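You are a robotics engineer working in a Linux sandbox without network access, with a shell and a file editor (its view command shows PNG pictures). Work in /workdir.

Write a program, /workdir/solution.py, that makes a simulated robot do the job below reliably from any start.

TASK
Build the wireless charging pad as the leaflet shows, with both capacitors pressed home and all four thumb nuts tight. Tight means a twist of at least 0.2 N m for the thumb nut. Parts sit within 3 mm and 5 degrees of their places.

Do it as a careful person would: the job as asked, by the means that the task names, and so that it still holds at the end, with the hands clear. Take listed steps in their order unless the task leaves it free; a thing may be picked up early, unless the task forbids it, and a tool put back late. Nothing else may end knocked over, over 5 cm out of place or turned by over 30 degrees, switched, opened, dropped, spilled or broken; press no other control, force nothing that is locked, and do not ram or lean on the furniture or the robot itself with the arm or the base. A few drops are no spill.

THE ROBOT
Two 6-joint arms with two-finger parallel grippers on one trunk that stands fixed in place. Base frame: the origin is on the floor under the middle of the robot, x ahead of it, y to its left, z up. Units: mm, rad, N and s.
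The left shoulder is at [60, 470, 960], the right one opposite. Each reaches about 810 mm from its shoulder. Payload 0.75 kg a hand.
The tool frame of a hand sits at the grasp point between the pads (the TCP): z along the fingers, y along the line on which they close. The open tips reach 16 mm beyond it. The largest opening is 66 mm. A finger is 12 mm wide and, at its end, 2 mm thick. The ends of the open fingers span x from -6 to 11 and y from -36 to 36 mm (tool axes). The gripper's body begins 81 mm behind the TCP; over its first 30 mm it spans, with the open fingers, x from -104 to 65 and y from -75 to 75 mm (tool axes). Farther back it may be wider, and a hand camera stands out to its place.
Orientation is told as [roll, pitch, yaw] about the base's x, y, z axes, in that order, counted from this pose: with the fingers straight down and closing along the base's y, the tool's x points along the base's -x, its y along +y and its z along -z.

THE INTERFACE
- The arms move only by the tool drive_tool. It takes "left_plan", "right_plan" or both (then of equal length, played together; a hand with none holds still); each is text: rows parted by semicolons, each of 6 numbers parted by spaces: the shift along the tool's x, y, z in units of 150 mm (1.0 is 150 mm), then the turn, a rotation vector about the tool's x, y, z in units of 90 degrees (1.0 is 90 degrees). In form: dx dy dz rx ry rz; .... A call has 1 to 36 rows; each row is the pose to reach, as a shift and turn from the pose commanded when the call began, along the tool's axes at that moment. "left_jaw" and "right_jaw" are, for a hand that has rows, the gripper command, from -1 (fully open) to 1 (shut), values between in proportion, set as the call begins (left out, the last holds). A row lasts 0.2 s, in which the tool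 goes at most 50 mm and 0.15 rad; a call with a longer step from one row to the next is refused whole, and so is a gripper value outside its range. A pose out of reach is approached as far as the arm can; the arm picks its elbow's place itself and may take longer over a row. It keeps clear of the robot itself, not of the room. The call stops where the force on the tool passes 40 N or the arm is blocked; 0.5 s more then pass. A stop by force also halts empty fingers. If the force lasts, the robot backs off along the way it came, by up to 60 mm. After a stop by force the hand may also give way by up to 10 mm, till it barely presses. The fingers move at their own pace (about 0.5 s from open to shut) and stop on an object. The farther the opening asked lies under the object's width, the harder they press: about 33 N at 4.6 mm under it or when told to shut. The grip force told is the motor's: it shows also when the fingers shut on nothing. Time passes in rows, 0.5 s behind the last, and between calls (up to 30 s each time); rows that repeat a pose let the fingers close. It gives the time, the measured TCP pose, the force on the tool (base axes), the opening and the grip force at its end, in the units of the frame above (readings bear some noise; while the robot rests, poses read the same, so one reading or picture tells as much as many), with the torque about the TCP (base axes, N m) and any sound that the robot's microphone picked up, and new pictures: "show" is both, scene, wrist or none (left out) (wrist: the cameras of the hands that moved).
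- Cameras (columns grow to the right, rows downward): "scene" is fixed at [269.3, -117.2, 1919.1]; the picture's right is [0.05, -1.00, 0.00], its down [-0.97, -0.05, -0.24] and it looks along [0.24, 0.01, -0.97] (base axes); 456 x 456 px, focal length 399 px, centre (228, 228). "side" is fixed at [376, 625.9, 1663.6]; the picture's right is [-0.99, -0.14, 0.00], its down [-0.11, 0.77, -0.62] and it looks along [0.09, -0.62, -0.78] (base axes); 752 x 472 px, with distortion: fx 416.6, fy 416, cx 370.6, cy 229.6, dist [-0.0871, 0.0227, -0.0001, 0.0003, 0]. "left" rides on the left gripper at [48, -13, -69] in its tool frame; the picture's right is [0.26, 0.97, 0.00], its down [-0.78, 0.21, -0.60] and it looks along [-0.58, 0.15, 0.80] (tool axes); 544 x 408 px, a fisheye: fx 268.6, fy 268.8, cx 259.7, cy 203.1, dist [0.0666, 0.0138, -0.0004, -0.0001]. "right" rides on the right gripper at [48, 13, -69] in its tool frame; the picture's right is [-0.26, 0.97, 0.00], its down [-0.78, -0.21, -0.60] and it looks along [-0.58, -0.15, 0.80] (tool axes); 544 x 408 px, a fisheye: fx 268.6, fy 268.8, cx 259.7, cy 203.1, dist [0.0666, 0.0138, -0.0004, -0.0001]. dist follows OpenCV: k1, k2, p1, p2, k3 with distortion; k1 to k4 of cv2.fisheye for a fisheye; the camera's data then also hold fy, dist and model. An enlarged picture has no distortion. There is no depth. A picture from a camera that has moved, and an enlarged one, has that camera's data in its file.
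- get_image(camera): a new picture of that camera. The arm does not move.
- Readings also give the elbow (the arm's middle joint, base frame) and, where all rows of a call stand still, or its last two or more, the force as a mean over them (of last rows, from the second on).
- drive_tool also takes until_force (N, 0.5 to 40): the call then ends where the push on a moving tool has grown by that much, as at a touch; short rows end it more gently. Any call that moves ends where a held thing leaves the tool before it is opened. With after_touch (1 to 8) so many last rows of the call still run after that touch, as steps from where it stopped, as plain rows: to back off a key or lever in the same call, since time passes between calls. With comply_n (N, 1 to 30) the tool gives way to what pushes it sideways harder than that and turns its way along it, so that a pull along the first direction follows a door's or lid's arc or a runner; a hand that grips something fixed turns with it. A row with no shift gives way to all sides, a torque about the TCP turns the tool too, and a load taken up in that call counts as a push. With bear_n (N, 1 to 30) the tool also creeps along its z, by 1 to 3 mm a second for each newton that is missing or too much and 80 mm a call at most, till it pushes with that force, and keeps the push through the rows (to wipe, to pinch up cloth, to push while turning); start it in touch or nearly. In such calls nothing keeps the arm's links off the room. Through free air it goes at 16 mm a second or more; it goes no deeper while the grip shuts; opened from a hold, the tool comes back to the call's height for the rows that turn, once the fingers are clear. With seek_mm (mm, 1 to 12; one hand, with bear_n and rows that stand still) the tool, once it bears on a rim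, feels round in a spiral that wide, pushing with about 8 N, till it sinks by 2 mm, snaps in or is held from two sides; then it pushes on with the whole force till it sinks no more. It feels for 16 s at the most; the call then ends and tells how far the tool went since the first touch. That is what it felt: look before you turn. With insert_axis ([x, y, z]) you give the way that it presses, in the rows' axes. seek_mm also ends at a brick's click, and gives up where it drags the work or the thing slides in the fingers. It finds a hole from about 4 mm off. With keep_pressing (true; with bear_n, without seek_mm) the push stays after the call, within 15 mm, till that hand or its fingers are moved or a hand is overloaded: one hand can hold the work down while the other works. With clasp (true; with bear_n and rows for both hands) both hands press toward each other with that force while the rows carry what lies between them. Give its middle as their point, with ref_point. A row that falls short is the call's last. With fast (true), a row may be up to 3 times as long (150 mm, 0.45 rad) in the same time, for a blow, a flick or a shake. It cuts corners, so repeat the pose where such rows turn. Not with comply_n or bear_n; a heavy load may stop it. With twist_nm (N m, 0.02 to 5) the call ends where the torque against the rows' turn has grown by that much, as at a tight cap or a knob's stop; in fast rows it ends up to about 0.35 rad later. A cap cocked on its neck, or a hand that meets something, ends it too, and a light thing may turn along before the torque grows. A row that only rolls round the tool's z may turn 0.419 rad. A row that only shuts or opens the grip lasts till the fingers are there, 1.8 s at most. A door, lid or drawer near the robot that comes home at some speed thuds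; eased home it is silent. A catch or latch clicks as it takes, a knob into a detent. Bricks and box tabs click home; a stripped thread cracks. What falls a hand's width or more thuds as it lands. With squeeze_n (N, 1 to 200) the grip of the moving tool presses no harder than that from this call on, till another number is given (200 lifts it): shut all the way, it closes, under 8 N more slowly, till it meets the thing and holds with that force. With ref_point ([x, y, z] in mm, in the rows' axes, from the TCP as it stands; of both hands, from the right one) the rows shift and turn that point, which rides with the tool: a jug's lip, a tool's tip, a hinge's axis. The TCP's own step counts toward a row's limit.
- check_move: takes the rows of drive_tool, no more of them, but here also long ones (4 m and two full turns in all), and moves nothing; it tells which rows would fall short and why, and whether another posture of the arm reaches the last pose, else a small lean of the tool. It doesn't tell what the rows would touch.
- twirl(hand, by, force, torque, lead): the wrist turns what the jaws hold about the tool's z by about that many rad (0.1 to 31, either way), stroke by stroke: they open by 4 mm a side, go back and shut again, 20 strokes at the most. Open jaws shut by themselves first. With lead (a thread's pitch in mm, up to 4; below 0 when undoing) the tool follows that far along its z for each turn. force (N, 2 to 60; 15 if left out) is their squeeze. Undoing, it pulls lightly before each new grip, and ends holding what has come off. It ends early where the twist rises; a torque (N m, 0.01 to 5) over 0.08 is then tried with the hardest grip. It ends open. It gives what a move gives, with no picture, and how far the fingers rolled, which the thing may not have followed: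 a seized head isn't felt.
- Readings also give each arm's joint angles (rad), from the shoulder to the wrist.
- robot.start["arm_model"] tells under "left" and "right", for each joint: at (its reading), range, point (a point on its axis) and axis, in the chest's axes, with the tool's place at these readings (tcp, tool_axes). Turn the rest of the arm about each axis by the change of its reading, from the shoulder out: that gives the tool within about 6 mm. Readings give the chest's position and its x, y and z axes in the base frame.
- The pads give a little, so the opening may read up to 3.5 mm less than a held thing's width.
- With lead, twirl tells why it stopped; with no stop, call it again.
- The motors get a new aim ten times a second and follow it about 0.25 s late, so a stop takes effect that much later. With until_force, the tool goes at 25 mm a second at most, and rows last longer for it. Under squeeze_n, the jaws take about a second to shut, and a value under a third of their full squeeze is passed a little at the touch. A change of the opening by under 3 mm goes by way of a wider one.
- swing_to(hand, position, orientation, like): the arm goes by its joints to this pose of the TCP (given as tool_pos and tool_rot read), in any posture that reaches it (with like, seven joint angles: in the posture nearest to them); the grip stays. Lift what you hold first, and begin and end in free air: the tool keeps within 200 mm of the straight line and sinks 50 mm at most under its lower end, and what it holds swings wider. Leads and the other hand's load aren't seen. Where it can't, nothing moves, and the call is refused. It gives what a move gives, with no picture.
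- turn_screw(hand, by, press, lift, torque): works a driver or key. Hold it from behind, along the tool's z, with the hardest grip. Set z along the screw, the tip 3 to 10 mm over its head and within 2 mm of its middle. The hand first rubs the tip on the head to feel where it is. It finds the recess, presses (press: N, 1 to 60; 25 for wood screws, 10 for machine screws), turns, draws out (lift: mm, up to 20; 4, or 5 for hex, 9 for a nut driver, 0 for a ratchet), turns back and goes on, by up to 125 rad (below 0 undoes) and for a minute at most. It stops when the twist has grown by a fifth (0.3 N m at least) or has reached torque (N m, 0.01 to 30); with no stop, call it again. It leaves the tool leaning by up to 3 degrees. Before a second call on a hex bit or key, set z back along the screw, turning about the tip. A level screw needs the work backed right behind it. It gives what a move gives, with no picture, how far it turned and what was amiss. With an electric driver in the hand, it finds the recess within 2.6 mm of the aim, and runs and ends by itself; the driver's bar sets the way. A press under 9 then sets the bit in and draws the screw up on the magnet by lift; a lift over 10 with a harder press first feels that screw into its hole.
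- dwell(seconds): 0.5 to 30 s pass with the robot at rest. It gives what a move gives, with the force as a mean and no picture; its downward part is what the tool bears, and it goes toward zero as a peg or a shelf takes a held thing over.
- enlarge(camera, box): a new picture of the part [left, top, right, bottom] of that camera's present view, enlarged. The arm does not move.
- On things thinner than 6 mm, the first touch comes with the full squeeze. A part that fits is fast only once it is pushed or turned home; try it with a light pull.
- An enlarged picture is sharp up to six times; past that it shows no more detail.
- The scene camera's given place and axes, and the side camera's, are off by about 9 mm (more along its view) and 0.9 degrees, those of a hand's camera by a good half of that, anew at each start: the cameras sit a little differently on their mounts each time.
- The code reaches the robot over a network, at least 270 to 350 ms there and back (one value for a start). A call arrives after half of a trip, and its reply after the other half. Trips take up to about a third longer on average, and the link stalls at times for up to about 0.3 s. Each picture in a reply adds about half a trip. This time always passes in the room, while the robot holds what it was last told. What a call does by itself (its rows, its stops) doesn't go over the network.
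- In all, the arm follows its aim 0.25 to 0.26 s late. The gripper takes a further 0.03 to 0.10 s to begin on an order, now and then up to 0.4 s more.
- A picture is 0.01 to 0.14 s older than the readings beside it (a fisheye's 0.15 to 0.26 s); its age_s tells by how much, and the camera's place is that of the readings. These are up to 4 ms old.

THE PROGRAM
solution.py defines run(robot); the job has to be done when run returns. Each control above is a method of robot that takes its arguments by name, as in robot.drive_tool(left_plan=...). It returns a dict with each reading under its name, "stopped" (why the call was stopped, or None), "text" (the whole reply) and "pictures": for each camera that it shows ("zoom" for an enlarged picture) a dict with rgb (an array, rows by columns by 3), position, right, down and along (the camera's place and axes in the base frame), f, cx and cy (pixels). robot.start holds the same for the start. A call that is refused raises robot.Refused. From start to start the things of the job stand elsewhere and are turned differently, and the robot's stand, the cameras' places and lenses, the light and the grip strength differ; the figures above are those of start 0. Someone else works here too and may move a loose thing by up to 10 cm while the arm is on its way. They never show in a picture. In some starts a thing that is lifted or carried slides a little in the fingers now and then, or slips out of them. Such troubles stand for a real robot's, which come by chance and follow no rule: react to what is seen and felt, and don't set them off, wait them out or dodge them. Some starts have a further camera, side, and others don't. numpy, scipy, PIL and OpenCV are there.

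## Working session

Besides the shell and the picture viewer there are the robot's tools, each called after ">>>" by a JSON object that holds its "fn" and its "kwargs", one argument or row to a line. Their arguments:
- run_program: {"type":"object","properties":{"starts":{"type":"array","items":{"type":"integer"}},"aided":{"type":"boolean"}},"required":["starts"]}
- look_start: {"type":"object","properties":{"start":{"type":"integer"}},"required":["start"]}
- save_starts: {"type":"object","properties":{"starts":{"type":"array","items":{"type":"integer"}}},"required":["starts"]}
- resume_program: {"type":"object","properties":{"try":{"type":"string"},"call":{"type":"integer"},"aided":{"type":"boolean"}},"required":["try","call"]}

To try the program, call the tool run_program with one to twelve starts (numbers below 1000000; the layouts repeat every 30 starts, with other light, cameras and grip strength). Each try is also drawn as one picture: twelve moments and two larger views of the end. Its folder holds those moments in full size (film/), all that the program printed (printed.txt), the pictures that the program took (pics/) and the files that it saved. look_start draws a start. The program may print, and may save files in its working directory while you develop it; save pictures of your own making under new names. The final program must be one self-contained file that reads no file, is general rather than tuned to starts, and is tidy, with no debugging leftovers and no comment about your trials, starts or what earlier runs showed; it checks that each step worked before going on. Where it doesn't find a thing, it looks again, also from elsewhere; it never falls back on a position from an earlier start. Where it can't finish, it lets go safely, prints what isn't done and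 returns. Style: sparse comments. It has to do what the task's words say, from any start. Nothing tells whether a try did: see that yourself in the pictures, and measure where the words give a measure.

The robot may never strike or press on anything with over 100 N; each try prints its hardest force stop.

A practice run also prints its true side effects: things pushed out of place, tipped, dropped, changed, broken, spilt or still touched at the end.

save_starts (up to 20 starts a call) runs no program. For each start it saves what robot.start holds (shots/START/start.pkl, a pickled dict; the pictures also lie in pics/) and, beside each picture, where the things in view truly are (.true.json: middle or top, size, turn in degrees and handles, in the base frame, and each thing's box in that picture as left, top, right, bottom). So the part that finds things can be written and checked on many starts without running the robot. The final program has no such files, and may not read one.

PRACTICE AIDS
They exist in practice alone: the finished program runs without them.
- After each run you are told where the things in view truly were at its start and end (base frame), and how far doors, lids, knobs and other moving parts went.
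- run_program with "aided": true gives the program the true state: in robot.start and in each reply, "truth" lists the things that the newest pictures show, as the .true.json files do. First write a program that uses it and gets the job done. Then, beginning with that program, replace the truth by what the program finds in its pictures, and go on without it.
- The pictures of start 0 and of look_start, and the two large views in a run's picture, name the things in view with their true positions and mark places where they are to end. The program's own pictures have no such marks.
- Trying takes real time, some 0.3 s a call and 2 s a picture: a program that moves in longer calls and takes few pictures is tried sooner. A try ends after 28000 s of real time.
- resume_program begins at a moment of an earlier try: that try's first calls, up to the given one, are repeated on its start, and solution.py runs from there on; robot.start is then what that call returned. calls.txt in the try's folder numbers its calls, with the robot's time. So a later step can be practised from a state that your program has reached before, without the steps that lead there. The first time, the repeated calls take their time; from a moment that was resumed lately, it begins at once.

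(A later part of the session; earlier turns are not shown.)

```bash
cd /workdir && cat src/10_arm.py src/30_parts.py
```

```text
"""Builds the wireless charging pad. Units: mm, rad, N."""
import copy
import itertools

import cv2
import numpy as np
from scipy import ndimage
from scipy.optimize import least_squares, linear_sum_assignment
from scipy.spatial.transform import Rotation

PI = np.pi
DEG = PI / 180
UP = np.array([0., 0., 1.])
BENCH = 740.


class Trouble(Exception):
    """A step did not work out."""


class Stopped(Trouble):
    """The robot ended a move early."""


# ---------------------------------------------------------------- rigid motions

def rot_x(a):
    c, s = np.cos(a), np.sin(a)
    return np.array([[1, 0, 0], [0, c, -s], [0, s, c]])


def rot_y(a):
    c, s = np.cos(a), np.sin(a)
    return np.array([[c, 0, s], [0, 1, 0], [-s, 0, c]])


def rot_z(a):
    c, s = np.cos(a), np.sin(a)
    return np.array([[c, -s, 0], [s, c, 0], [0, 0, 1]])


def rot_exp(v):
    return cv2.Rodrigues(np.array(v, float))[0]


def rot_log(R):
    v = np.array([R[2, 1] - R[1, 2], R[0, 2] - R[2, 0], R[1, 0] - R[0, 1]]) / 2
    sine, cosine = norm(v), (R[0, 0] + R[1, 1] + R[2, 2] - 1) / 2
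    if cosine < -.9:
        return Rotation.from_matrix(R[:3, :3]).as_rotvec()
    return v * (np.arctan2(sine, cosine) / sine if sine > 1e-9 else 1)


def pose(p=(0, 0, 0), R=None):
    T = np.eye(4)
    T[:3, 3] = p
    if R is not None:
        T[:3, :3] = R
    return T


def flat(x, y, z, yaw=0.):
    return pose((x, y, z), rot_z(yaw))


def inv(T):
    return pose(-T[:3, :3].T @ T[:3, 3], T[:3, :3].T)


def apply(T, P):
    return np.asarray(P, float) @ T[:3, :3].T + T[:3, 3]


def shifted(T, d):
    return pose(T[:3, 3] + d, T[:3, :3])


def raised(T, dz):
    return shifted(T, UP * dz)


def nudged(T, step):
    return pose(T[:3, 3] + step[:3], rot_exp(step[3:]) @ T[:3, :3])


def difference(T, start):
    return np.r_[T[:3, 3] - start[:3, 3], rot_log(T @ inv(start))]


def mean_pose(poses):
    return nudged(poses[0], np.mean([difference(T, poses[0]) for T in poses], 0))


def yaw_of(T):
    return np.arctan2(T[1, 0], T[0, 0])


def tilt_of(T):
    return np.arccos(np.clip(T[2, 2], -1, 1))


def wrap(a, period=2 * PI):
    return (a + period / 2) % period - period / 2


def norm(v):
    return float(np.linalg.norm(v))


def unit(v):
    return v / np.maximum(np.linalg.norm(v, axis=-1, keepdims=True), 1e-9)


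def span(low, high, spacing):
    return np.linspace(low, high, int(np.ceil((high - low) / spacing)) + 1)


def gap(A, B):
    return norm(A[:2, 3] - B[:2, 3])


def alike(A, B, shift, turn):
    miss = difference(A, B)
    return norm(miss[:3]) < shift and norm(miss[3:]) < turn


def about(point, R):
    return pose(point - R @ point, R)


# ---------------------------------------------------------------- arm kinematics

SHOULDER = {'left': np.array([60., 470., 960.]), 'right': np.array([60., -470., 960.])}
UPPER, FORE, HAND = 305.85, 300., 199.7
DOWN = np.diag([-1., 1., -1.])
FLANGE = np.array([[0., 0., 1.], [0., 1., 0.], [-1., 0., 0.]])
STIFFNESS = np.array([65., 200., 120., 30., 32., 7.]) * 1000


def chain(side, q):
    """The tool's pose, and a point on each joint's axis with that axis."""
    A0 = rot_z(q[0])
    A1 = A0 @ rot_y(q[1])
    A2 = A1 @ rot_y(q[2])
    A3 = A2 @ rot_x(q[3])
    A4 = A3 @ rot_y(q[4])
    s = SHOULDER[side]
    e = s + UPPER * A1[:, 0]
    w = e + FORE * A2[:, 0]
    T = pose(w + HAND * A4[:, 0], A4 @ rot_x(q[5]) @ FLANGE)
    return T, np.array([s, s, e, w, w, w]), np.array([UP, A0[:, 1], A0[:, 1], A2[:, 0], A3[:, 1], A4[:, 0]])


def fk(side, q):
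    return chain(side, q)[0]


def jacobian(side, q):
    T, points, axes = chain(side, q)
    return np.vstack([np.cross(axes, T[:3, 3] - points).T, axes.T])


def ik(side, T):
    """The joint angles for a pose of the tool, or for an array of poses."""
    x, y, z = np.moveaxis(T[..., :3, 3] - HAND * T[..., :3, 2] - SHOULDER[side], -1, 0)
    bend = np.arccos(np.clip((x * x + y * y + z * z - UPPER ** 2 - FORE ** 2) / (2 * UPPER * FORE), -1, 1))
    waist = np.arctan2(y, x)
    lift = -np.arctan2(z, np.hypot(x, y)) - np.arctan2(FORE * np.sin(bend), UPPER + FORE * np.cos(bend))
    cw, sw, cp, sp = np.cos(waist), np.sin(waist), np.cos(lift + bend), np.sin(lift + bend)
    forearm = np.stack([cw * cp, sw * cp, -sp, -sw, cw, 0 * cw, cw * sp, sw * sp, cp], -1).reshape(np.shape(x) + (3, 3))
    M = forearm @ T[..., :3, :3] @ FLANGE.T
    return np.stack([waist, lift, bend, np.arctan2(M[..., 1, 0], -M[..., 2, 0]),
                     np.arccos(np.clip(M[..., 0, 0], -1, 1)), np.arctan2(M[..., 0, 1], M[..., 0, 2])], -1)


def tool_at(p, yaw=0., lean=0., cant=0.):
    """Fingers down, turned by yaw; lean swings the tips away from the camera's side, cant along the jaws."""
    return pose(p, rot_z(yaw) @ rot_y(-lean) @ rot_x(cant) @ DOWN)


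def weight_on(side, q):
    """The arm's own weight as each joint bears it, in rough proportion."""
    T, _, axes = chain(side, q)
    hand = axes @ np.cross(T[:3, 2], -UP)
    a, b = np.cos(q[1]), np.cos(q[1] + q[2])
    return np.array([0, .65 * a + .34 * b + .12 * hand[1], b, hand[3], hand[4], 0])


def between(side, A, B):
    """A straight way from A to B on which the wrist rolls within its range."""
    def split(T):
        q = ik(side, T)
        M = rot_z(-q[0]) @ T[:3, :3] @ DOWN
        axis = np.cross(UP, M[:, 2])
        swing = unit(axis) * tilt_of(M)
        roll = yaw_of(rot_exp(-swing) @ M)
        roll += 2 * PI * np.round((-q[5] - roll) / (2 * PI))
        return np.r_[T[:3, 3], swing, q[0], roll]

    a, b = split(A), split(B)

    def at(t):
        v = a + (b - a) * t
        return pose(v[:3], rot_z(v[6]) @ rot_exp(v[3:6]) @ rot_z(v[7]) @ DOWN)

    turn = np.hypot(abs(b[6] + b[7] - a[6] - a[7]), norm(b[3:6] - a[3:6]) + abs(b[6] - a[6]) * max(norm(a[3:6]), norm(b[3:6])))
    return at, norm(b[:3] - a[:3]), turn


def way(side, A, B, step):
    """The poses of the rows from A to B; the last rows are short."""
    at, length, turn = between(side, A, B)
    steps, last = [], 2.5
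    while sum(steps) < max(length, turn * step / .125, 1e-6):
        steps.append(min(last, step))
        last *= 2.2
    if len(steps) > 4:
        steps.append(steps[-1] / 3)
    return [at(t) for t in np.cumsum(steps[::-1]) / sum(steps)]


def within_reach(side, T):
    wrist = T[:3, 3] - HAND * T[:3, 2] - SHOULDER[side]
    return shifted(T, -unit(wrist) * max(norm(wrist) - 594, 0))


class Arm:
    """One soft arm. Its aims are set off by each joint's sag and friction, so that it stops where it is meant to."""

    SAG = np.array([0, 26., 11.9, 7.3, 7.3, 0]) / 1000
    PLAY = np.array([4.2, 13., 8.5, 2.4, 2., 4.8]) / 1000
    STILL = np.array([.5, .6, .8, 1.2, 1.5, 2.]) / 1000
    RUN_UP = np.array([18, 40, 30]) / 1000

    def __init__(self, robot, side):
        self.robot, self.side = robot, side
        self.offset, self.root = np.zeros(6), np.eye(4)
        self.bias, self.clicked = {1: np.zeros(6), -1: np.zeros(6)}, False
        self.load, self.gain, self.mounts = 0., np.ones(3), []
        self.note(robot.start)
        self.mount = self.told_mount
        self.aim, self.synced, self.parked = self.read.copy(), False, False

    def note(self, reply):
        side = self.side
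        self.reply = reply
        turn = Rotation.from_euler('xyz', reply[side + '_tool_rot']).as_matrix()
        self.read = pose(reply[side + '_tool_pos'], turn @ DOWN)
        self.width = float(reply[side + '_gripper_width'])
        heard = str(reply.get('heard'))
        self.clicked = ('snap' in heard or self.clicked) and 'pop' not in heard.split('snap')[-1]
        self.picture = (reply.get('pictures') or {}).get(side)
        if self.picture is not None:
            if len(self.mounts) < 10:
                self.mounts.append(inv(self.read) @ camera_pose(self.picture))
                self.told_mount = mean_pose(self.mounts)
            self.read = camera_pose(self.picture) @ inv(self.told_mount)
        self.q = ik(side, self.read)

    @property
    def tool(self):
        return self.root @ fk(self.side, self.q + self.offset)

    def joints_for(self, T):
        return ik(self.side, inv(self.root) @ T) - self.offset

    def give(self, q, force):
        return jacobian(self.side, q)[:3].T @ force / STIFFNESS

    def aim_for(self, q, sense=0., push=0.):
        sag = self.SAG * weight_on(self.side, q) + self.give(q, -UP * self.load - push)
        return fk(self.side, q - sag + sense * self.PLAY)

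    def senses(self, joints):
        """The way that each joint last went, row by row."""
        sense, turned = np.zeros(6), self.q
        for q in joints:
            moved = np.abs(q - turned) > self.STILL
            sense, turned = np.where(moved, np.sign(q - turned), sense), np.where(moved, q, turned)
            yield sense

    def aims_along(self, poses, push=0.):
        joints = self.joints_for(np.array(poses))
        return [self.aim_for(q, sense, push) for q, sense in zip(joints, self.senses(joints))]

    def rows_for(self, aims):
        rows = []
        for T in aims:
            D = inv(self.aim) @ T
            rows.append(' '.join('%.6f' % v for v in np.r_[D[:3, 3] / 150, rot_log(D) / (PI / 2)]))
        return '; '.join(rows)

    def sync(self):
        """Makes the commanded pose a known one. Needs free air."""
        T = self.aim_for(self.q)
        turn = Rotation.from_matrix(T[:3, :3] @ DOWN).as_euler('xyz')
        self.note(self.robot.swing_to(hand=self.side, position=T[:3, 3].tolist(), orientation=turn.tolist()))
        self.aim, self.synced = T, True

    def drive(self, aims, jaw=None, look=False, **options):
        aims = close_steps(self.aim, aims + aims[-1:] * (1 + look), 147. if options.get('fast') else 49.)
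        self.parked = False
        for k in range(0, len(aims), 36):
            rows = aims[k:k + 36]
            call = {self.side + '_plan': self.rows_for(rows), **options}
            if jaw is not None:
                call[self.side + '_jaw'] = float(np.clip(1 - jaw / 33, -1, 1))
            if look and k + 36 >= len(aims):
                call['show'] = 'wrist'
            self.note(self.robot.drive_tool(**call))
            self.aim = rows[-1]
            if self.reply['stopped']:
                self.aim, self.synced = self.read.copy(), False
                raise Stopped(self.reply['stopped'])
            if 'out of reach' in self.reply['text']:
                self.aim, self.synced = self.aim_for(self.q), False
                raise Trouble('the %s arm fell short' % self.side)

    def follow(self, poses, push=0., **options):
        self.drive(self.aims_along(poses, push), **options)

    def move(self, goal, step=30., **options):
        self.follow(way(self.side, self.tool, goal, step), **options)

    def rise(self, height, **options):
        self.move(within_reach(self.side, raised(self.tool, height)), 15., **options)

    def home_in(self, goal, onward, **options):
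        """Comes down on the goal by a run-up that leaves the joints set to sink so far onward,
        and learns by how much that misses."""
        low, q, high = (self.joints_for(raised(goal, z)) for z in (-onward, 0, 12))
        elbow, (_, points, axes) = 1 if low[2] > high[2] else -1, chain(self.side, high)
        slant = np.cross(points[3] - points[:3], axes[:3]).T @ (self.RUN_UP * (1, 1, elbow))
        run_up = [12 * UP + t * slant for t in (1, 1, 1, .75, .5, .25, 0)] + [8 * UP, 4 * UP, 0 * UP]
        *_, sense = self.senses(self.joints_for(np.array([shifted(goal, d) for d in run_up])))
        end = self.aim_for(q + self.bias[elbow], np.r_[1, 1, elbow, sense[3:]])
        clear = [raised(self.tool, z) for z in span(0, max(goal[2, 3] + 16 - self.tool[2, 3], 0), 8)[1:]]
        aims = self.aims_along(clear) if clear else []
        self.drive(aims + close_steps((aims or [self.aim])[-1], [shifted(end, d) for d in run_up], 16.), **options)
        self.bias[elbow] = np.clip(self.bias[elbow] + .35 * np.clip(q - self.q, -.006, .006), -.01, .01)
        log('home', self.side[0], elbow, difference(self.tool, goal) * K, 'bias', self.bias[elbow] * 1000, 'q2 %.2f' % self.q[2])

    def sink(self, depth, **options):
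        self.drive([raised(self.aim, -z) for z in span(0, depth, 4.5)[1:]], **options)

    def push_harder(self, force):
        self.drive([fk(self.side, ik(self.side, self.aim) + self.give(self.q, force))] * 2)

    def relax(self):
        self.drive([self.aim_for(self.q)])

    def set_jaws(self, opening, **options):
        self.drive([self.aim] * 3, jaw=opening, **options)


def close_steps(start, aims, longest=49.):
    """Splits rows that are longer than a row may be."""
    out = []
    for T in aims:
        d, w = T[:3, 3] - start[:3, 3], rot_log(T @ inv(start))
        n = int(max(norm(d), norm(w) * 333) / longest) + 1
        out += [pose(start[:3, 3] + d * k / n, rot_exp(w * k / n) @ start[:3, :3]) for k in range(1, n)] + [T]
        start = T
    return out


def camera_pose(picture):
    axes = np.array([picture['right'], picture['down'], picture['along']], float).T
    return pose(picture['position'], Rotation.from_matrix(axes).as_matrix())


# ---------------------------------------------------------------- the things

PLATE, STUD_TOP = 11., 57.
STUDS = [(-70., 74.), (-70., -74.), (70., 74.), (70., -74.)]
POCKETS = [flat(0, 0, 0, PI / 6 + k * PI / 3) @ flat(47, 0, 0) for k in range(6)]
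PLATE_CORNERS = np.array([[-90., -90, 0], [138, -90, 0], [138, 90, 0], [-90, 90, 0]])
FRONT_EDGE, LANE = -220., 130.
WORK_X, FAR_X, OVERHANGS = 390., 425., (42., 12.)
NUT_WIDTH, PITCH, STEPS_A_TURN = 24.7, 1., 48


def base_solids():
    """The origin is on the plate's top under the post; x points to the sockets."""
    solids = [block('plate', (-89.4, 136.6), (-89.1, 89.1), (-1.5, 0)), rod('white', 0, 0, (10, 0), (10, 28), (7, 30))]
    bracket = [block('black', (25.35, 27.95), (-10.45, 10.45), (0, 4.8), ((26, 27.95), (-10.45, 10.45)))]
    bracket += [block('black', (15, 27.95), (7.85 * s, 10.45 * s), (0, 4.8), ((15, 27.95), (8.5 * s, 10.45 * s))) for s in (-1, 1)]
    for pocket in POCKETS:
        solids += placed(pocket, bracket) + placed(pocket @ flat(0, 0, 0, PI), bracket)
    for x, y in STUDS:
        solids.append(rod('steel', x, y, (3, 0), (3, 55), (2, STUD_TOP), sides=10))
    for s in (-1, 1):
        solids += [rod('white', 96, 16 * s, (6.1, 0), (6.1, 12), sides=14),
                   rod('gold', 96, 16 * s, (2.9, 12), (2.9, 21.8), (1.9, 22.8), sides=10),
                   block('black', (111.7, 128.3), (60 * s - 21.3, 60 * s + 21.3), (0, 6.9))]
    return solids


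def tray_solids(y0, y1):
    """The trays, the bench and the backdrop have their origin on the bench, midway between the trays."""
    return ([block('tray', (-169, 139), (y0 + 1, y1 - 1), (0, 5))]
            + [block('tray', x, (y0, y1), (0, 11)) for x in ((-170, -167), (137, 140))]
            + [block('tray', (-170, 140), y, (0, 11)) for y in ((y0, y0 + 3), (y1 - 3, y1))])


def backdrop_solids():
    """The leaflet, the trays of leads and the cloth, which are only to be kept clear of."""
    return [block('unknown', (168, 420), (-212, 212), (0, 270), ((305, 420), (-212, 212))),
            block('unknown', (262, 420), (-470, 470), (0, 20)), rod('unknown', 255, 665, (170, 0), (130, 50))]


def fingers(width):
    wedge = block('finger', (-16, 16.6), (4, 19.8), (-25, 16), ((-1.2, 8.7), (0, 1.7)))
    knuckle = block('unknown', (-22, 22), (4.5, 38), (-36, -23), ((-16.5, 17.2), (3, 21)))
    root = block('unknown', (-30, 22), (4.5, 38), (-70, -36))
    return Shape([s for side in (-1, 1) for s in placed(pose((0, side * width / 2, 0), np.diag([1, side, 1])), [wedge, knuckle, root])], 1.)


def coil_solids():
    solids = [rod('copper', 0, 0, (69.4, 3.6), (69.4, 4.8), (68.4, 5.8), sides=40), rod('beige', 0, 0, (74, 0), (74, 3.6), sides=40),
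              disc('beige', 0, 0, 28.5, 5.8, 28), rod('beige', 0, 0, (17.8, 3.6), (17.8, 24), sides=24),
              disc('hole', 0, 0, 10.6, 24, 20), block('beige', (70, 106), (-27.8, 27.8), (0, 3.2))]
    return solids + [disc('eyelet', 96, y, 7, 3.7) for y in (-16, 16)]


BASE = Shape(base_solids())
TRAYS = [Shape(tray_solids(LANE, 400) + [block('pink', (x - 12, x + 12), (332, 382), (5, 13)) for x in (25, 95)], 3.),
         Shape(tray_solids(-400, -LANE) + [block('pink', (-26.5, 108.5), (y - 4.5, y + 4.5), (5, 19)) for y in (-220, -310)]
               + [rod('black', x, -178 - 58 * k, (2.4, 5), (2.4, 15), sides=8) for x in (-85, -137) for k in range(4)], 3.)]
TABLE = Shape([block('mat', (FRONT_EDGE, 420), (-800, 800), (-1, 0))], .5)
FLOOR = Shape([block('floor', (-2000, 0), (-2000, 2000), (-101, -100))], 50.)
BACKDROP = Shape(backdrop_solids(), 50.)
STAND = Shape([block('unknown', (0, 176), (-700, 700), (BENCH, 838))], 100.)
PINCH = np.array([3.7, 0., 16.])
HALF_TURNS = [pose(R=R) for R in (np.eye(3), rot_z(PI), rot_x(PI), rot_y(PI))]
SPINS = [flat(0, 0, 0, a) for a in np.arange(24) * PI / 12]


def pinches(closing, width, depths, leans, centres=((0, 0, 0),)):
    """Grasps as (tool in the part's frame, width, cost). The jaws close along y of the given axes; the tips
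    pass the centre by the depth. Later depths and centres are the less favoured."""
    return [(pose(centre, closing @ rot_y(lean) @ DOWN) @ pose(UP * depth - PINCH), width, .5 * i + .7 * (j > 0))
            for lean in leans for i, depth in enumerate(depths) for j, centre in enumerate(centres)]


class Kind:
    """A kind of part. Its first solid is the one to look for, by its hue and by whether it is light or dark.
    turns leave it as it is; rests are the directions in it that can point up; entry is the height over
    a seat at which it first meets the base, stop that to which it slides freely, and slack how far it may be off as it enters;
    sure is the share of its edges that shows it to be there."""

    def __init__(self, name, solids, hue, shade, turns, rests, grasps, seats, entry, stop, slack, weight, sure=.48):
        self.name, self.shape, self.hue, self.shade = name, Shape(solids, 1.), hue, shade
        self.turns, self.rests, self.seats = np.array(turns), np.array(rests, float), seats
        self.grasps, self.widths, self.costs = (np.array(v) for v in zip(*grasps))
        self.entry, self.stop, self.slack, self.weight, self.sure = entry, stop, slack, weight, sure
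        self.round = len(turns) >= len(SPINS)

    def lying(self, up):
        """Its pose on the level z = 0 with that direction up."""
        R = rot_exp(unit(np.cross(up, UP)) * np.arccos(up[2])) if up[2] > -.99 else rot_x(PI)
        return pose(-UP * (self.shape.corners @ up).min(), R)

    def nearest(self, T, like):
        """Of the poses in which it is the same as in T, the one nearest to another."""
        T = max(T @ self.turns, key=lambda P: np.sum(P[:3, :3] * like[:3, :3]))
        return T @ flat(0, 0, 0, yaw_of(inv(T) @ like)) if self.round else T


ALL_ROUND, UPRIGHT = np.arange(-180, 180, 7.5) * DEG, steps_to(48, 6) * DEG
ALONG_X, ALONG_Y = rot_z(PI / 2), np.eye(3)
BAR = Kind(
    'ferrite bar', [block('ferrite', (-24.9, 24.9), (-7.4, 7.4), (-5.9, 5.9))], 'grey', -1, HALF_TURNS, [UP, (0, 1, 0)],
    pinches(ALONG_Y, 15, (4, 2, -.5), UPRIGHT, [(0, 0, 0), (6, 0, 0), (-6, 0, 0)])
    + pinches(rot_x(PI / 2), 12, (4, 2), UPRIGHT) + pinches(ALONG_X, 50, (3.5, 1.5), steps_to(90, 7.5) * DEG),
    [raised(T, 6) for T in POCKETS], 4.8, 0., .9, .45, .62)
COIL = Kind(
    'coil', coil_solids(), 'copper', 0, [np.eye(4)], [UP],
    [g for spin in SPINS for g in pinches(spin[:3, :3], 35.5, (6, 3), steps_to(40, 8) * DEG, [(0, 0, 15)])],
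    [flat(0, 0, 12)], 18., 0., 1.8, 2.5)
CAPACITOR = Kind(
    'capacitor', [block('red', (-20.8, 20.8), (-9.75, 9.75), (-14.8, 14.8))]
    + [block('steel', (x - 1, x + 1), (-2.5, 2.5), (-21, -14.8)) for x in (-15, 15)], 'red', 0, HALF_TURNS[:2],
    [UP, (0, 1, 0), (1, 0, 0), -UP],
    pinches(ALONG_X, 42, (7, 3, -3), ALL_ROUND) + pinches(ALONG_Y, 20, (7, 3, -3), ALL_ROUND),
    [flat(120, y, 22, PI / 2) for y in (-60, 60)], 6., 0., .9, .3, .64)
SPACER = Kind(
    'spacer', [rod('white', 0, 0, (7.95, -20), (7.95, 20))] + [disc('eyelet', 0, 0, 3.6, z) for z in (-20, 20)], 'grey', 1,
    [spin @ flip for spin in SPINS for flip in HALF_TURNS[::2]], [UP, (1, 0, 0)],
    pinches(ALONG_Y, 16, (5, 2.5, -4), steps_to(90, 6) * DEG),
    [flat(x, y, 20) for x, y in STUDS], STUD_TOP, 0., 1.1, .1)
COVER = Kind(
    'cover', [block('black', (-6.8, 6.8), (-24.4, 24.4), (4, 21.5)), block('tint', (-84, 84), (-88, 88), (0, 4))], 'grey', -1,
    HALF_TURNS[:2], [UP],
    pinches(ALONG_X, 16, (6, 3), UPRIGHT, [(0, 0, 13)]) + pinches(ALONG_Y, 50, (6, 3), UPRIGHT, [(0, 0, 13)]),
    [flat(0, 0, 40)], 17., 0., 1.5, 1.4)
NUT = Kind(
    'thumb nut', [rod('gold', 0, 0, (12.3, -3), (12.3, 7), sides=24), rod('gold', 0, 0, (7, -7), (7, -3), sides=16)]
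    + [disc('black', 0, 0, 3.3, z) for z in (-7, 7)], 'gold', 0, SPINS, [UP],
    pinches(ALONG_Y, NUT_WIDTH, (5, 3, 0), ALL_ROUND, [(0, 0, 2)]),
    [flat(x, y, 51) for x, y in STUDS], 13., 7., 1.1, .3)
CAPACITOR_BODY, HANDLE = Shape(CAPACITOR.shape.solids[:1]), Shape(COVER.shape.solids[:1])
LEAFLET_ORDER = [BAR, COIL, CAPACITOR, SPACER, COVER, NUT]
POST_GRASPS = np.array([T for spin in SPINS for T, _, _ in pinches(spin[:3, :3], 20, (6,), UPRIGHT, [(0, 0, 16)])])


class Part:
    """One part: where it is, and once it is in place, its seat on the base."""

    def __init__(self, kind, T, lies_flat=True):
        self.kind, self.pose, self.flat = kind, T, lies_flat
        self.seat, self.height, self.tight, self.misses, self.fresh = None, 0., False, [], False
```

```bash
cd /workdir && cat src/50_plan.py src/55_bench.py
```

```text
# ---------------------------------------------------------------- planning grasps

NEVER = 1000.
REGRASP = 3.5
# The jaws' gap on each side of a part, the margin kept round them, and what it costs to work so tightly.
TIGHTNESS = [(9., 4, 0.), (5., 2, .4), (2.5, 1, 1.3)]


def skin(x, y, z, spacing):
    """Points on the surface of a box."""
    points = grid(span(*x, spacing), span(*y, spacing), span(*z, spacing))
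    return points[(np.isin(points[:, 0], x) | np.isin(points[:, 1], y) | (np.isin(points[:, 2], z) & (z[0] < z[1])))]


def finger_points(levels, spacing):
    """Points round one finger at some levels along it; y counts from its pad."""
    z = (-75, -55, -45, -25, 16)
    bounds = [np.interp(levels, z, v) for v in ((-22, -28, -28, -16, -1.5), (28, 36, 36, 17, 9), (4, 4, 4, 2, 0), (30, 31, 31, 20, 2))]
    return np.vstack([skin((x0, x1), (y0, y1), (h, h), spacing) for h, x0, x1, y0, y1 in zip(levels, *bounds)])


TIP = finger_points([16, 13.5, 11, 8, 4, 0, -4, -8], 3.5)
KNUCKLE = finger_points(span(-75, -13, 7), 7.)
PALM = np.vstack([skin((-37, 32), (-77, 77), (-110, -73), 12.), skin((26, 65), (-26, 26), (-95, -67), 12.),
                  skin((-116, -66), (-28, 28), (-135, -88), 12.)])


def both_sides(points, opening):
    return np.vstack([(points + (0, opening / 2, 0)) * (1, side, 1) for side in (-1, 1)])


def hand_points(opening):
    return np.vstack([both_sides(np.vstack([TIP, KNUCKLE]), opening), PALM])


def strain(arm, tools):
    """How awkward it is for the arm to work in each pose."""
    q = arm.joints_for(tools)
    lean, cant = np.arccos(np.clip(-tools[..., 2, 2], -1, 1)), np.abs(tools[..., 2, 1])
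    cost = 3 * np.maximum(1.9 - 2 * q[..., 2], 0) ** 2 + (lean / .7) ** 2 + (cant / .2) ** 2 + .05 * q[..., 5] ** 2 + .3 * q[..., 3] ** 2
    can = ((q[..., 2] > .45) & (q[..., 2] < 2.42) & (np.abs(q[..., 3]) < 1.6) & (q[..., 4] > .45) & (q[..., 4] < 2.05)
           & (np.abs(q[..., 5]) < 2.8) & (lean < .9) & (cant < .5))
    return np.where(can, cost, NEVER)


def crowding(relief, tools, widths):
    """For the hand in each pose, round a thing of that width: the cost of the room it has, and the gap its jaws may have."""
    cost, gaps = np.full(len(tools), NEVER), np.zeros(len(tools))
    clear = relief.clearance(tools, PALM, 8) > 4
    for width in np.unique(widths):
        for gap_, margin, price in TIGHTNESS:
            opening = min(width + 2 * gap_, 66)
            some = np.flatnonzero(clear & (widths == width) & (cost == NEVER) & (20 * np.abs(tools[:, 2, 1]) < gap_ - 1))
            sweep = np.vstack([both_sides(TIP[TIP[:, 1] < 1], w) for w in span(width, opening, 8)[:-1]] + [both_sides(TIP, opening)])
            some = some[relief.clearance(tools[some], sweep, margin) > .6]
            some = some[relief.clearance(tools[some], both_sides(KNUCKLE, opening), 4) > 2]
            cost[some], gaps[some] = price, gap_
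    return cost, gaps


class Ways:
    """For each of some places of a part, each arm and each grasp: the best way to hold it there, and its cost."""

    def __init__(self, arms, relief, kind, places, grasps=None, widths=None):
        grasps, widths = (kind.grasps, kind.widths) if grasps is None else (grasps, widths)
        self.arms, self.grasps, self.widths = arms, grasps, widths
        self.places = np.array(places).reshape(-1, 1, 4, 4) @ kind.turns
        shape = (len(places), len(arms), len(grasps))
        self.cost, self.turn, self.gap = np.full(shape, NEVER), np.zeros(shape, int), np.zeros(shape)
        where = np.argwhere(np.einsum('ptk,gk->ptg', self.places[:, :, 2, :3], grasps[:, :3, 2]) < -.6)
        tools = self.places[where[:, 0], where[:, 1]] @ grasps[where[:, 2]]
        strains = np.array([strain(arm, tools) for arm in arms]).reshape(len(arms), -1)
        some = strains.min(0) < NEVER
        where, strains = where[some], strains[:, some]
        room, gaps = crowding(relief, tools[some], widths[where[:, 2]])
        for k, total in enumerate(np.minimum(strains + room, NEVER)):
            order = np.argsort(-total)
            at = where[order, 0], k, where[order, 2]
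            self.cost[at], self.turn[at], self.gap[at] = total[order], where[order, 1], gaps[order]

    def shun(self, tools):
        """Makes the ways dearer that are like those of some failed tries."""
        own = self.places[np.arange(len(self.places))[:, None, None], self.turn] @ self.grasps
        for tool in tools:
            self.cost += 1.5 * (np.abs(own - tool) < (.2, .2, .2, 20)).all((-1, -2))
        return self

    def hold(self, place, arm, grasp):
        at = place, arm, grasp
        T = self.places[place, self.turn[at]]
        return Hold(self.arms[arm], T, T @ self.grasps[grasp], self.widths[grasp], self.gap[at])

    def best(self, arm, grasp):
        return self.hold(self.cost[:, arm, grasp].argmin(), arm, grasp)


class Hold:
    """A part's pose with the tool's pose on it."""

    def __init__(self, arm, part, tool, width, gap_):
        self.arm, self.part, self.tool, self.width = arm, part, tool, width
        self.opening = min(width + 2 * gap_, 66.)


def parking_places(relief, fixed, kind, costs, count):
    """Level, free places to set a part down on, with what each costs. Each function in costs picks so many spots."""
    points = level_grid(relief.centre, (240, 520), 0., 6.).reshape(-1, 3)
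    points[:, 2] = relief.under(points)
    room = relief.room(points)
    some = (room > 13) & (np.abs(fixed.under(points) - points[:, 2]) < .1) & (fixed.under(points - (22, 0, 0)) > BENCH - 1)
    points, tight = points[some], np.clip(1.5 - room[some] / 26, 0, 1)
    places, prices = [], []
    for cost in costs:
        price = cost(points) + tight
        for _ in range(count):
            spot = points[price.argmin()]
            if price.min() >= NEVER:
                break
            price[np.linalg.norm(points - spot, axis=1) < 30] = NEVER
            for up in kind.rests[:3] if kind in (BAR, CAPACITOR) else kind.rests[:1]:
                yaws = [0] if kind.round else np.arange(0, 180 if kind is BAR or (up[2] and kind is not COIL) else 360, 15) * DEG
                places += [flat(*spot, yaw) @ kind.lying(up) for yaw in yaws]
                prices += [1. * (kind is CAPACITOR and up[1] == 0)] * len(yaws)
    places, body = np.array(places).reshape(-1, 4, 4), kind.shape.points[::3]
    points = body @ places[:, :3, :3].transpose(0, 2, 1) + places[:, None, :3, 3]
    foot = points[..., 2].min(1, initial=NEVER)[:, None]
    free = ((relief.under(points, 6) < foot + .5) & (relief.under(points) > foot - .5)).all(1)
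    return places[free], np.array(prices)[free]


def stretch(arm, points, easy=520.):
    return (np.maximum(np.linalg.norm(points[:, :2] - SHOULDER[arm.side][:2], axis=1) - easy, 0) / 110) ** 2


def plan_routes(kind, picks, seats, stops, prices):
    """The cost of bringing each part to each seat, by way of up to three stops, and the first carry of each route."""
    grasp_cost = np.tile(kind.costs, len(seats.arms))
    goal = seats.cost.reshape(len(seats.cost), -1).T
    onward, first_stop = goal, np.full(goal.shape, -1)
    if stops is not None and len(prices):
        there = stops.cost.reshape(len(prices), -1)
        for _ in range(3):
            from_stop = (there[:, :, None] + (grasp_cost[:, None] + onward)).min(1) + REGRASP + prices[:, None]
            via = there[:, :, None] + from_stop[:, None]
            onward, first_stop = np.minimum(goal, via.min(0)), np.where(via.min(0) < goal, via.argmin(0), -1)
    totals = np.array([(pick.cost.min(0).ravel() + grasp_cost)[:, None] + onward for pick in picks])

    def carry(part, seat):
        way = totals[part, :, seat].argmin()
        stop, by = first_stop[way, seat], np.unravel_index(way, seats.cost.shape[1:])
        return picks[part].best(*by), (seats.hold(seat, *by) if stop < 0 else stops.hold(stop, *by)), stop < 0

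    return np.minimum(totals.min(1), NEVER), carry


# ---------------------------------------------------------------- what is where

class Bench:
    def __init__(self):
        self.base, self.fixtures, self.parts, self.misses = None, {}, [], []
        self.lost = self.just_found = False

    def move_base(self, T):
        self.base = T
        for part in self.parts:
            if part.seat is not None:
                part.pose = T @ part.seat

    def loose(self, kind=None):
        return [part for part in self.parts if part.seat is None and kind in (None, part.kind)]

    def free_seats(self, kind):
        taken = [part.seat for part in self.parts if part.kind is kind and part.seat is not None]
        return [seat for seat in kind.seats if all(gap(seat, other) > 10 for other in taken)]

    def complete(self, kind):
        return not self.free_seats(kind) and (kind is not NUT or all(part.tight for part in self.parts if part.kind is NUT))

    def shapes(self, *without):
        """All that is known, as (shape, pose), but for the given parts or shapes."""
        known = [(shape, T) for shape, T in [*self.fixtures.items(), (BASE, self.base)] if shape not in without and T is not None]
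        return known + [(part.kind.shape, part.pose) for part in self.parts if part not in without]

    def assembly(self, view):
        """The base with what stands firm on it as one shape, and the view with all else in it."""
        firm = [part for part in self.parts if part.seat is not None and part.kind not in (BAR, NUT)]
        solids = [s for part in firm for s in placed(part.seat, part.kind.shape.solids) if s[0] != 'tint']
        view = view.among((HANDLE if shape is COVER.shape else shape, T) for shape, T in self.shapes(BASE, *firm))
        view.veiled = any(part.kind is COVER and gap(part.pose, self.base) < 120 for part in self.parts)
        return Shape(BASE.solids + solids) if solids else BASE, view

    def relief(self, *without):
        return Relief(self.fixtures[TABLE][:3, 3]).plus(self.shapes(*without))

    def surfaces(self):
        """The relief of what parts may be set down on."""
        return self.relief(BACKDROP, STAND, *[part for part in self.parts if part.seat is None or part.kind is not COVER])

    def lane_to(self, goal):
        """The shapes that the base's plate sweeps on its way to the goal."""
        plate = Shape([block('plate', (-90, 138), (-90, 90), (0, 1))], 100.)
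        return [(plate, nudged(self.base, t * difference(goal, self.base))) for t in np.linspace(0, 1, 12)]

    def work_place(self):
        """Where both arms best reach the base: at the front of the lane between the trays."""
        table = self.fixtures[TABLE]
        yaw = yaw_of(inv(table) @ self.base)
        corners = apply(flat(0, 0, 0, yaw), PLATE_CORNERS)
        rims = [apply(inv(table) @ self.fixtures[tray], tray.corners)[:, 1] for tray in TRAYS]
        low, high = rims[1].max() - corners[:, 1].min(), rims[0].min() - corners[:, 1].max()
        (near, y, _), margin = apply(inv(table), (WORK_X, 0, BENCH)), min(14., (high - low) / 2)
        flush = FRONT_EDGE - np.sort(corners[:, 0])[:2].mean()
        x = max(near, np.clip(near + FAR_X - WORK_X, *(flush - np.array(OVERHANGS))))
        return table @ flat(x, min(max(y, low + margin), high - margin), PLATE, yaw)

    def on_base(self):
        """The loose parts that lie on the base, that nearest to a free seat first."""
        parts = [part for part in self.loose() if (np.abs(apply(inv(self.base), part.pose[:3, 3])[:2] - (24, 0)) < (118, 94)).all()]
        return sorted(parts, key=lambda part: gap(part.pose, self.base @ self.nearest_seat(part)))

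    def nearest_seat(self, part):
        return min(self.free_seats(part.kind), key=lambda seat: gap(self.base @ seat, part.pose))

    def next_carry(self, arms, kind):
        """The next part to take, how to hold it where it is and where it goes, and the seat if it goes to one."""
        parts, seats, first = self.loose(kind), self.free_seats(kind), self.on_base()[:1]
        picks, relief = [self.ways_to_take(arms, part) for part in parts], self.relief(*first)
        goals = Ways(arms, relief, kind, [self.base @ seat for seat in seats]).shun(self.misses)
        if kind is CAPACITOR:
            # Held by its ends it can tip between the pads, and latch askew; the camera shows that only from above.
            goals.cost += (kind.widths > 30) * np.where(kind.grasps[:, 2, 2] < -.9, 2., 10.)
        costs, carry = plan_routes(kind, picks, goals, None, None)
        if costs[linear_sum_assignment(costs)].max() > 2 * REGRASP:
            spots = [lambda p: sum(stretch(arm, p) for arm in arms)]
            if kind in (BAR, CAPACITOR):
                spots += [lambda p, arm=arm: stretch(arm, p, 380.) + np.abs(p[:, 1] - self.base[1, 3]) / 300 for arm in arms]
            places, prices = parking_places(relief, self.surfaces(), kind, spots, 4)
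            costs, carry = plan_routes(kind, picks, goals, Ways(arms, relief, kind, places), prices)
        part, seat = min(zip(*linear_sum_assignment(costs)), key=lambda pair: (parts[pair[0]] not in first, costs[pair]))
        log('routes', kind.name, costs[linear_sum_assignment(costs)])
        if costs[part, seat] >= NEVER:
            return parts[part], None, None, None
        take, leave, seated = carry(part, seat)
        return parts[part], take, leave, seats[seat] if seated else None

    def ways_to_take(self, arms, part):
        """The jaws may also close on a light part askew, and turn it as they do."""
        skews = np.array([0, -8, 8, -16, 16] if part.kind in (BAR, CAPACITOR) else [0])
        ways = Ways(arms, self.relief(part), part.kind, [nudged(part.pose, np.r_[0, 0, 0, 0, 0, a * DEG]) for a in skews])
        ways.cost += np.where((ways.gap < 4) & (skews[:, None, None] != 0), NEVER, np.abs(skews[:, None, None]) * .22)
        return ways.shun(part.misses)

    def carry_aside(self, arms, part, keep_free=()):
        """How to take a part and set it down on a free spot nearby."""
        pick, relief = self.ways_to_take(arms, part), self.relief().plus(keep_free)
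        spots = [lambda p, arm=arm: stretch(arm, p) + np.linalg.norm(p - part.pose[:3, 3], axis=1) / 250 for arm in arms]
        places, prices = parking_places(relief, self.surfaces(), part.kind, spots, 3)
        stops = Ways(arms, relief, part.kind, places)
        upset = 1 - np.abs(places[:, 2, 2])
        total = pick.cost.min(0) + part.kind.costs + stops.cost + (prices + 3 * upset)[:, None, None]
        if total.min(initial=NEVER) >= NEVER:
            return None, None
        stop, *by = np.unravel_index(total.argmin(), total.shape)
        return pick.best(*by), stops.hold(stop, *by)

    def best_stroke(self, arms, nut):
        """The arm, and the tool's poses on the base, that turn a nut farthest at a go with the least strain."""
        relief, best = self.relief(nut), (-NEVER, None, None)
        spins = nut.seat @ np.array([flat(0, 0, 0, -2 * PI * k / STEPS_A_TURN) for k in range(STEPS_A_TURN)])
        for lean in steps_to(42, 3) * DEG:
            grasp = pinches(ALONG_Y, NUT_WIDTH, (4.5 - 3 * abs(lean),), [lean], [(0, 0, 2)])[0][0]
            tools = self.base @ spins @ grasp
            room = crowding(relief, tools, np.full(len(tools), NUT_WIDTH + 4))[0]
            for arm in arms:
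                costs = np.tile(strain(arm, tools) + room, 2)
                for first, count in itertools.product(range(len(tools)), range(10, 42)):
                    merit = 4 * np.log(count) - costs[first:first + count].max() - 3 * abs(lean)
                    if merit > best[0]:
                        best = merit, arm, np.roll(spins @ grasp, -first, 0)[:count]
        if best[0] < -NEVER / 2:
            raise Trouble('a thumb nut is out of reach')
        return best[1:]

    def in_the_way(self, lane, margin):
        relief = Relief(self.fixtures[TABLE][:3, 3]).plus(lane)
        return [part for part in self.loose() if relief.under(apply(part.pose, part.kind.shape.points), margin).max() > BENCH]
```

```bash
cd /workdir && cat src/60_job.py
```

```text
# ---------------------------------------------------------------- moving about and looking

HEADROOM, TALLEST = 18., 50.
SURVEY = [(-190, 30), (-160, 230), (-30, 230), (120, 250), (140, 440), (-10, 440), (-160, 440)]
ROUND_THE_BASE = [(0, .45, 0, 260), (-.9, 0, 0, 220), (-.5, .3, -.25, 230), (0, 0, 0, 190), (.7, .3, .25, 230), (1.3, 0, 0, 260)]


def outward(arm):
    return np.sign(SHOULDER[arm.side][1])


def bearing(arm, point):
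    x, y = point[:2] - SHOULDER[arm.side][:2]
    return np.arctan2(y, x)


def looking_at(arm, point, distance, turn=0., lean=0., cant=0., high=.33):
    """A pose from which the hand's camera sees the point, so high over the picture's middle."""
    heading = bearing(arm, point)
    for extra in np.arange(0, .7, .05):
        T = pose(R=rot_exp(rot_z(heading) @ (0, -extra, 0))) @ tool_at((0, 0, 0), heading + turn, lean, cant)
        T = shifted(T, point - apply(T @ arm.mount, unit(np.array([0, -high, 1])) * distance))
        if arm.joints_for(T)[2] > .6:
            break
    return within_reach(arm.side, T)


def view_from(arm):
    view = View(arm.picture, arm.tool @ arm.mount, [(fingers(arm.width), arm.tool)], arm.gain)
    view.arm, view.joints = arm, arm.q
    return view


def corrected(view):
    """The view as the arm's latest calibration has it."""
    arm, view = view.arm, copy.copy(view)
    tool = arm.root @ fk(arm.side, view.joints + arm.offset)
    view.camera, view.others, view.gain = tool @ arm.mount, [(view.others[0][0], tool)], np.float32(arm.gain)
    return view


def level_base(T):
    return flat(*T[:2, 3], BENCH + PLATE, yaw_of(T))


def roughly(view, shape, T, steps):
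    """Of the pose nudged by each of some steps, the one that suits the view best."""
    outline, poses = Outline(view, shape, T, 120, True), [nudged(T, step) for step in steps]
    return poses[outline.scores(poses, 3.).argmax()] if len(outline) > 8 else T


def level_steps(shift, step, turn):
    return np.insert(grid(steps_to(shift, step), steps_to(shift, step), steps_to(turn, 4) * DEG), [2, 2, 2], 0, 1)


class Scout:
    """Takes the hands over the bench, and finds out what is on it."""

    def __init__(self, robot):
        self.robot, self.bench = robot, Bench()
        self.arms = [Arm(robot, side) for side in SHOULDER]

    def fly(self, arm, goal, grip=None, **options):
        """Goes up, over everything and down."""
        side, cloud = arm.side, hand_points(66.)
        if grip:
            cloud = np.vstack([cloud, apply(grip.held, grip.part.kind.shape.points[::3])])
        poses = np.array([arm.tool] + way(side, arm.tool, goal, 34.))
        room = (cloud @ poses[:, 2, :3].T + poses[:, 2, 3]).min(0) - BENCH - TALLEST
        if self.bench.fixtures:
            room = np.minimum(room, self.bench.relief(grip and grip.part).clearance(poses, cloud, 12))
        rows = np.arange(len(poses))
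        heights = (poses[:, 2, 3] + np.maximum(HEADROOM - room, 0) - 12 * np.abs(rows[:, None] - rows)).max(1)
        over = [within_reach(side, raised(T, z - T[2, 3])) for T, z in zip(poses, heights)]
        arm.follow(way(side, arm.tool, over[0], 30.) + over[1:] + way(side, over[-1], goal, 20.), **options)

    def park(self, arm):
        if not arm.parked:
            self.fly(arm, tool_at((300, 450 * outward(arm), 1000)))
            arm.parked = True

    def visit(self, arm, goal, grip=None, **options):
        """Goes to the goal and takes a picture."""
        for other in self.arms:
            if other is not arm:
                self.park(other)
        self.fly(arm, goal, grip, look=True, **options)
        if not alike(arm.tool, goal, 20., .12):
            arm.synced = False
            raise Trouble('the %s arm did not arrive' % arm.side)
        return view_from(arm)

    def look_from(self, arm, T):
        if self.bench.fixtures:
            T = within_reach(arm.side, raised(T, max(25 - self.bench.relief().clearance([T], hand_points(66.), 15)[0], 0)))
        return self.visit(arm, T, jaw=66.)

    def survey(self, arm, centre, scatter=0.):
        views = []
        for x, y in SURVEY + np.random.normal(0, scatter, (len(SURVEY), 2)):
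            point = np.array([centre[0] + x, centre[1] + y * outward(arm), BENCH + PLATE])
            views.append(self.look_from(arm, looking_at(arm, point, 310, -bearing(arm, point) - .25 * outward(arm), high=.5)))
        return views

    def sight_base(self, arm):
        """Finds the fingers and the bare base from high up."""
        for x, y in [(490, 0), (520, 60), (520, -60), (440, 0)]:
            self.look_from(arm, looking_at(arm, np.array([x, y, BENCH]), 370, .5 * outward(arm)))
            arm.fingers = find_fingers(arm, [arm.picture, self.robot.start['pictures'][arm.side]])
            arm.mount = inv(arm.fingers.pose) @ arm.told_mount
            view = view_from(arm)
            fit = find_base(view, (x, y), 200, np.arange(0, 360, 4) * DEG)
            log('first sight', arm.side, 'fingers', arm.fingers.support, fit and fit.support)
            if fit:
                return view, fit
        raise Trouble('the base was not found')

    def get_bearings(self):
        """Learns the arms' errors from the base and the trays, and finds all the parts."""
        bench, sightings, views, base = self.bench, [], [], None
        for count, arm in enumerate(self.arms, 1):
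            view, fit = self.sight_base(arm)
            sightings.append((arm, view, BASE, fit))
            base = calibrate(self.arms[:count], sightings, {BASE: level_base(fit.pose) if base is None else base})[BASE]
            for turn, lean, cant, distance in ROUND_THE_BASE:
                view = self.look_from(arm, looking_at(arm, apply(base, (10, 0, 0)), distance, turn * outward(arm), lean, cant * outward(arm)))
                fit = find_base(view, base[:2, 3], 40, yaw_of(base) + steps_to(6, 3) * DEG)
                log('sight', fit and fit.support, fit and difference(fit.pose, base) * K)
                if fit:
                    sightings.append((arm, view, BASE, fit))
                    base = calibrate(self.arms[:count], sightings, {BASE: base})[BASE]
            own = [corrected(view).among([(BASE, base)]) for seer, view, _, _ in sightings if seer is arm]
            if len(own) < 6:
                raise Trouble('the base did not stay where it was')
            arm.gain = white_balance(own, base)
            views += self.survey(arm, apply(base, (24, 0, 0)))
        views = [corrected(view).among([(BASE, base)]) for view in views]
        fixtures = find_fixtures(views, base[:2, 3])
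        for view in views:
            tray = min(TRAYS, key=lambda tray: norm(apply(fixtures[tray], tray.balls[0, :3]) - view.eye))
            fit = Fit([view.among([(TABLE, fixtures[TABLE])])], tray, fixtures[tray], belief(20, 20, 20, .1, .1, .1), 6.)
            if fit.support > .4 and fit.count > 120:
                sightings.append((view.arm, view, tray, fit))
        fixtures.update(calibrate(self.arms, sightings, {BASE: base, **{tray: fixtures[tray] for tray in TRAYS}}))
        bench.base, bench.fixtures = fixtures.pop(BASE), {**fixtures, BACKDROP: fixtures[TABLE], STAND: np.eye(4)}
        views = [corrected(view) for view in views]
        for kind in (COIL, COVER, CAPACITOR, NUT, SPACER, BAR):
            self.detect(views, kind, fixtures[TABLE][:2, 3], (260, 600))

    def detect(self, views, kind, centre, half):
        """Adds the missing parts of a kind that the views show in an area."""
        bench = self.bench
        keep_out = Relief(bench.fixtures[TABLE][:3, 3]).plus([(BACKDROP, bench.fixtures[BACKDROP])])
        views, relief = [view.among(bench.shapes()) for view in views], bench.relief(BACKDROP, STAND, *bench.loose())
        known = [part for part in bench.parts if part.kind is kind]
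        fits = find_parts(views, kind, len(kind.seats) - len(known), centre, half, relief, keep_out, known)
        log('found', kind.name, *['%.2f/%.2f %s' % (fit.support, fit.merit, where(fit.pose)) for fit in fits])
        [snap('found', fit, kind, fit.pose, []) for fit in fits]  # dev
        found = [Part(kind, fit.pose, fit.flat) for fit in fits]
        bench.parts += found
        return found

    def search(self, kind):
        table = self.bench.fixtures[TABLE][:2, 3]
        self.detect([view for arm in self.arms for view in self.survey(arm, table, 25.)], kind, table, (260, 600))

    def look_round(self, point):
        arm = min(self.arms, key=lambda arm: norm(point - SHOULDER[arm.side]))
        return [self.look_from(arm, looking_at(arm, point, 260, turn, high=.4)) for turn in (-.8, 0, .8)]

    def find_again(self, part, views=()):
        """Looks round the place at which a part was last known, and in the seat there."""
        point = np.r_[part.pose[:2, 3], BENCH + PLATE]
        views = [*views, *self.look_round(point)] if len(views) < 3 else views
        if not self.seen_in_seat(part, views, part.kind.sure):
            self.bench.parts.remove(part)
            for found in self.detect(views, part.kind, point, 140):
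                found.misses, found.fresh = part.misses, not self.seen_in_seat(found, views, .4)

    def seen_in_seat(self, part, views, least):
        """Counts the part as in the nearest free seat if the views show it there."""
        bench, kind, seat = self.bench, part.kind, self.bench.nearest_seat(part)
        if gap(part.pose, bench.base @ seat) > 20:
            return False
        bases, views = [self.fit_base(view) for view in views], [view.among(bench.shapes(part)) for view in views]
        for view, base in zip(views, bases):
            view.camera = bench.base @ inv(base) @ view.camera
        place = bench.base @ seat
        guess = raised(kind.nearest(place, part.pose), kind.stop)
        fits = [Fit(views, kind.shape, guess, belief(2, 2, 3, .06, .06, .06), reach, doubtful=True) for reach in (3., 6.)]
        fit = max(fits, key=lambda fit: fit.support + .04 * sits(kind, fit.pose, place))
        log('inspect', kind.name, '%.2f' % fit.support, fit.count, difference(fit.pose, kind.nearest(place, fit.pose)) * K)
        snap('inspect', fit, kind, guess, views)
        if not (credible(kind, fit, views, least) and sits(kind, fit.pose, place)):
            return False
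        found = inv(bench.base) @ fit.pose
        part.seat = flat(*found[:2, 3], seat[2, 3], yaw_of(found)) if kind in (COIL, COVER) else seat
        part.pose, part.height, bench.just_found = bench.base @ part.seat, found[2, 3] - seat[2, 3], False
        return True

    def refit(self, part, views):
        """Brings a loose part's pose up to date from close by. If it isn't there, looks for it and says so."""
        kind, seeing = part.kind, [view.among(self.bench.shapes(part)) for view in views]
        prior = belief(5, 5, .3, .004, .004, .3) if part.flat else belief(3, 3, 2, .08, .08, .1)
        rough = roughly(seeing[0], kind.shape, part.pose, level_steps(9, 1.5, 0 if kind.round and part.pose[2, 2] > .9 else 12))
        fit = max((Fit(seeing, kind.shape, T, prior, 5., doubtful=True) for T in (part.pose, rough)), key=lambda fit: fit.support)
        log('refit', kind.name, '%.2f' % fit.support, fit.count, part.flat, difference(kind.nearest(fit.pose, part.pose), part.pose) * K, right_way_up(seeing, fit.pose) if kind is CAPACITOR else '')
        snap('refit', fit, kind, part.pose, seeing, flat=part.flat)
        if not credible(kind, fit, seeing, .3 if part.fresh else kind.sure):
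            self.find_again(part, views)
            return False
        part.pose, part.fresh = tidy(kind, fit.pose), False
        return True

    def fit_base(self, view):
        """The base as the view shows it."""
        bench, prior = self.bench, belief(2, 2, 1, .005, .005, .02)
        shape, view = bench.assembly(view)
        fit = Fit([view], shape, bench.base, prior, 5.)
        if fit.support < .5 and fit.count > 60:
            other = Fit([view], shape, roughly(view, shape, bench.base, level_steps(15, 1.5, 8)), prior, 5.)
            fit = other if other.support > fit.support + .1 else fit
        log('base %.2f' % fit.support, fit.count, difference(fit.pose, bench.base) * K)
        snap('base', fit, None, bench.base, [view], firm=[(p.kind.name, p.seat) for p in bench.parts if p.seat is not None])
        if fit.count > 60 and fit.support > .35:
            bench.move_base(level_base(fit.pose))
            return fit.pose
        if fit.count > 60 and fit.support < .25 and not bench.just_found:
            bench.lost = True
            raise Trouble('the base is not where it was')
        return bench.base

    def find_base_again(self):
        bench = self.bench
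        arm = min(self.arms, key=lambda arm: norm(bench.base[:3, 3] - SHOULDER[arm.side]))
        shape, view = bench.assembly(self.look_from(arm, looking_at(arm, apply(bench.base, (24, 0, 0)), 350, np.random.uniform(-.8, .8))))
        starts = [roughly(view, shape, nudged(bench.base, turn), level_steps(110, 4, 0)) for turn in level_steps(0, 1, 36)]
        fit = max((Fit([view], shape, T, belief(20, 20, 3, .02, .02, .2)) for T in starts + [bench.base]), key=lambda fit: fit.support)
        log('base again %.2f' % fit.support, fit.count, difference(fit.pose, bench.base) * K)
        if fit.support < .35:
            raise Trouble('the base was not found')
        bench.move_base(level_base(fit.pose))
        bench.lost, bench.just_found = False, True
```

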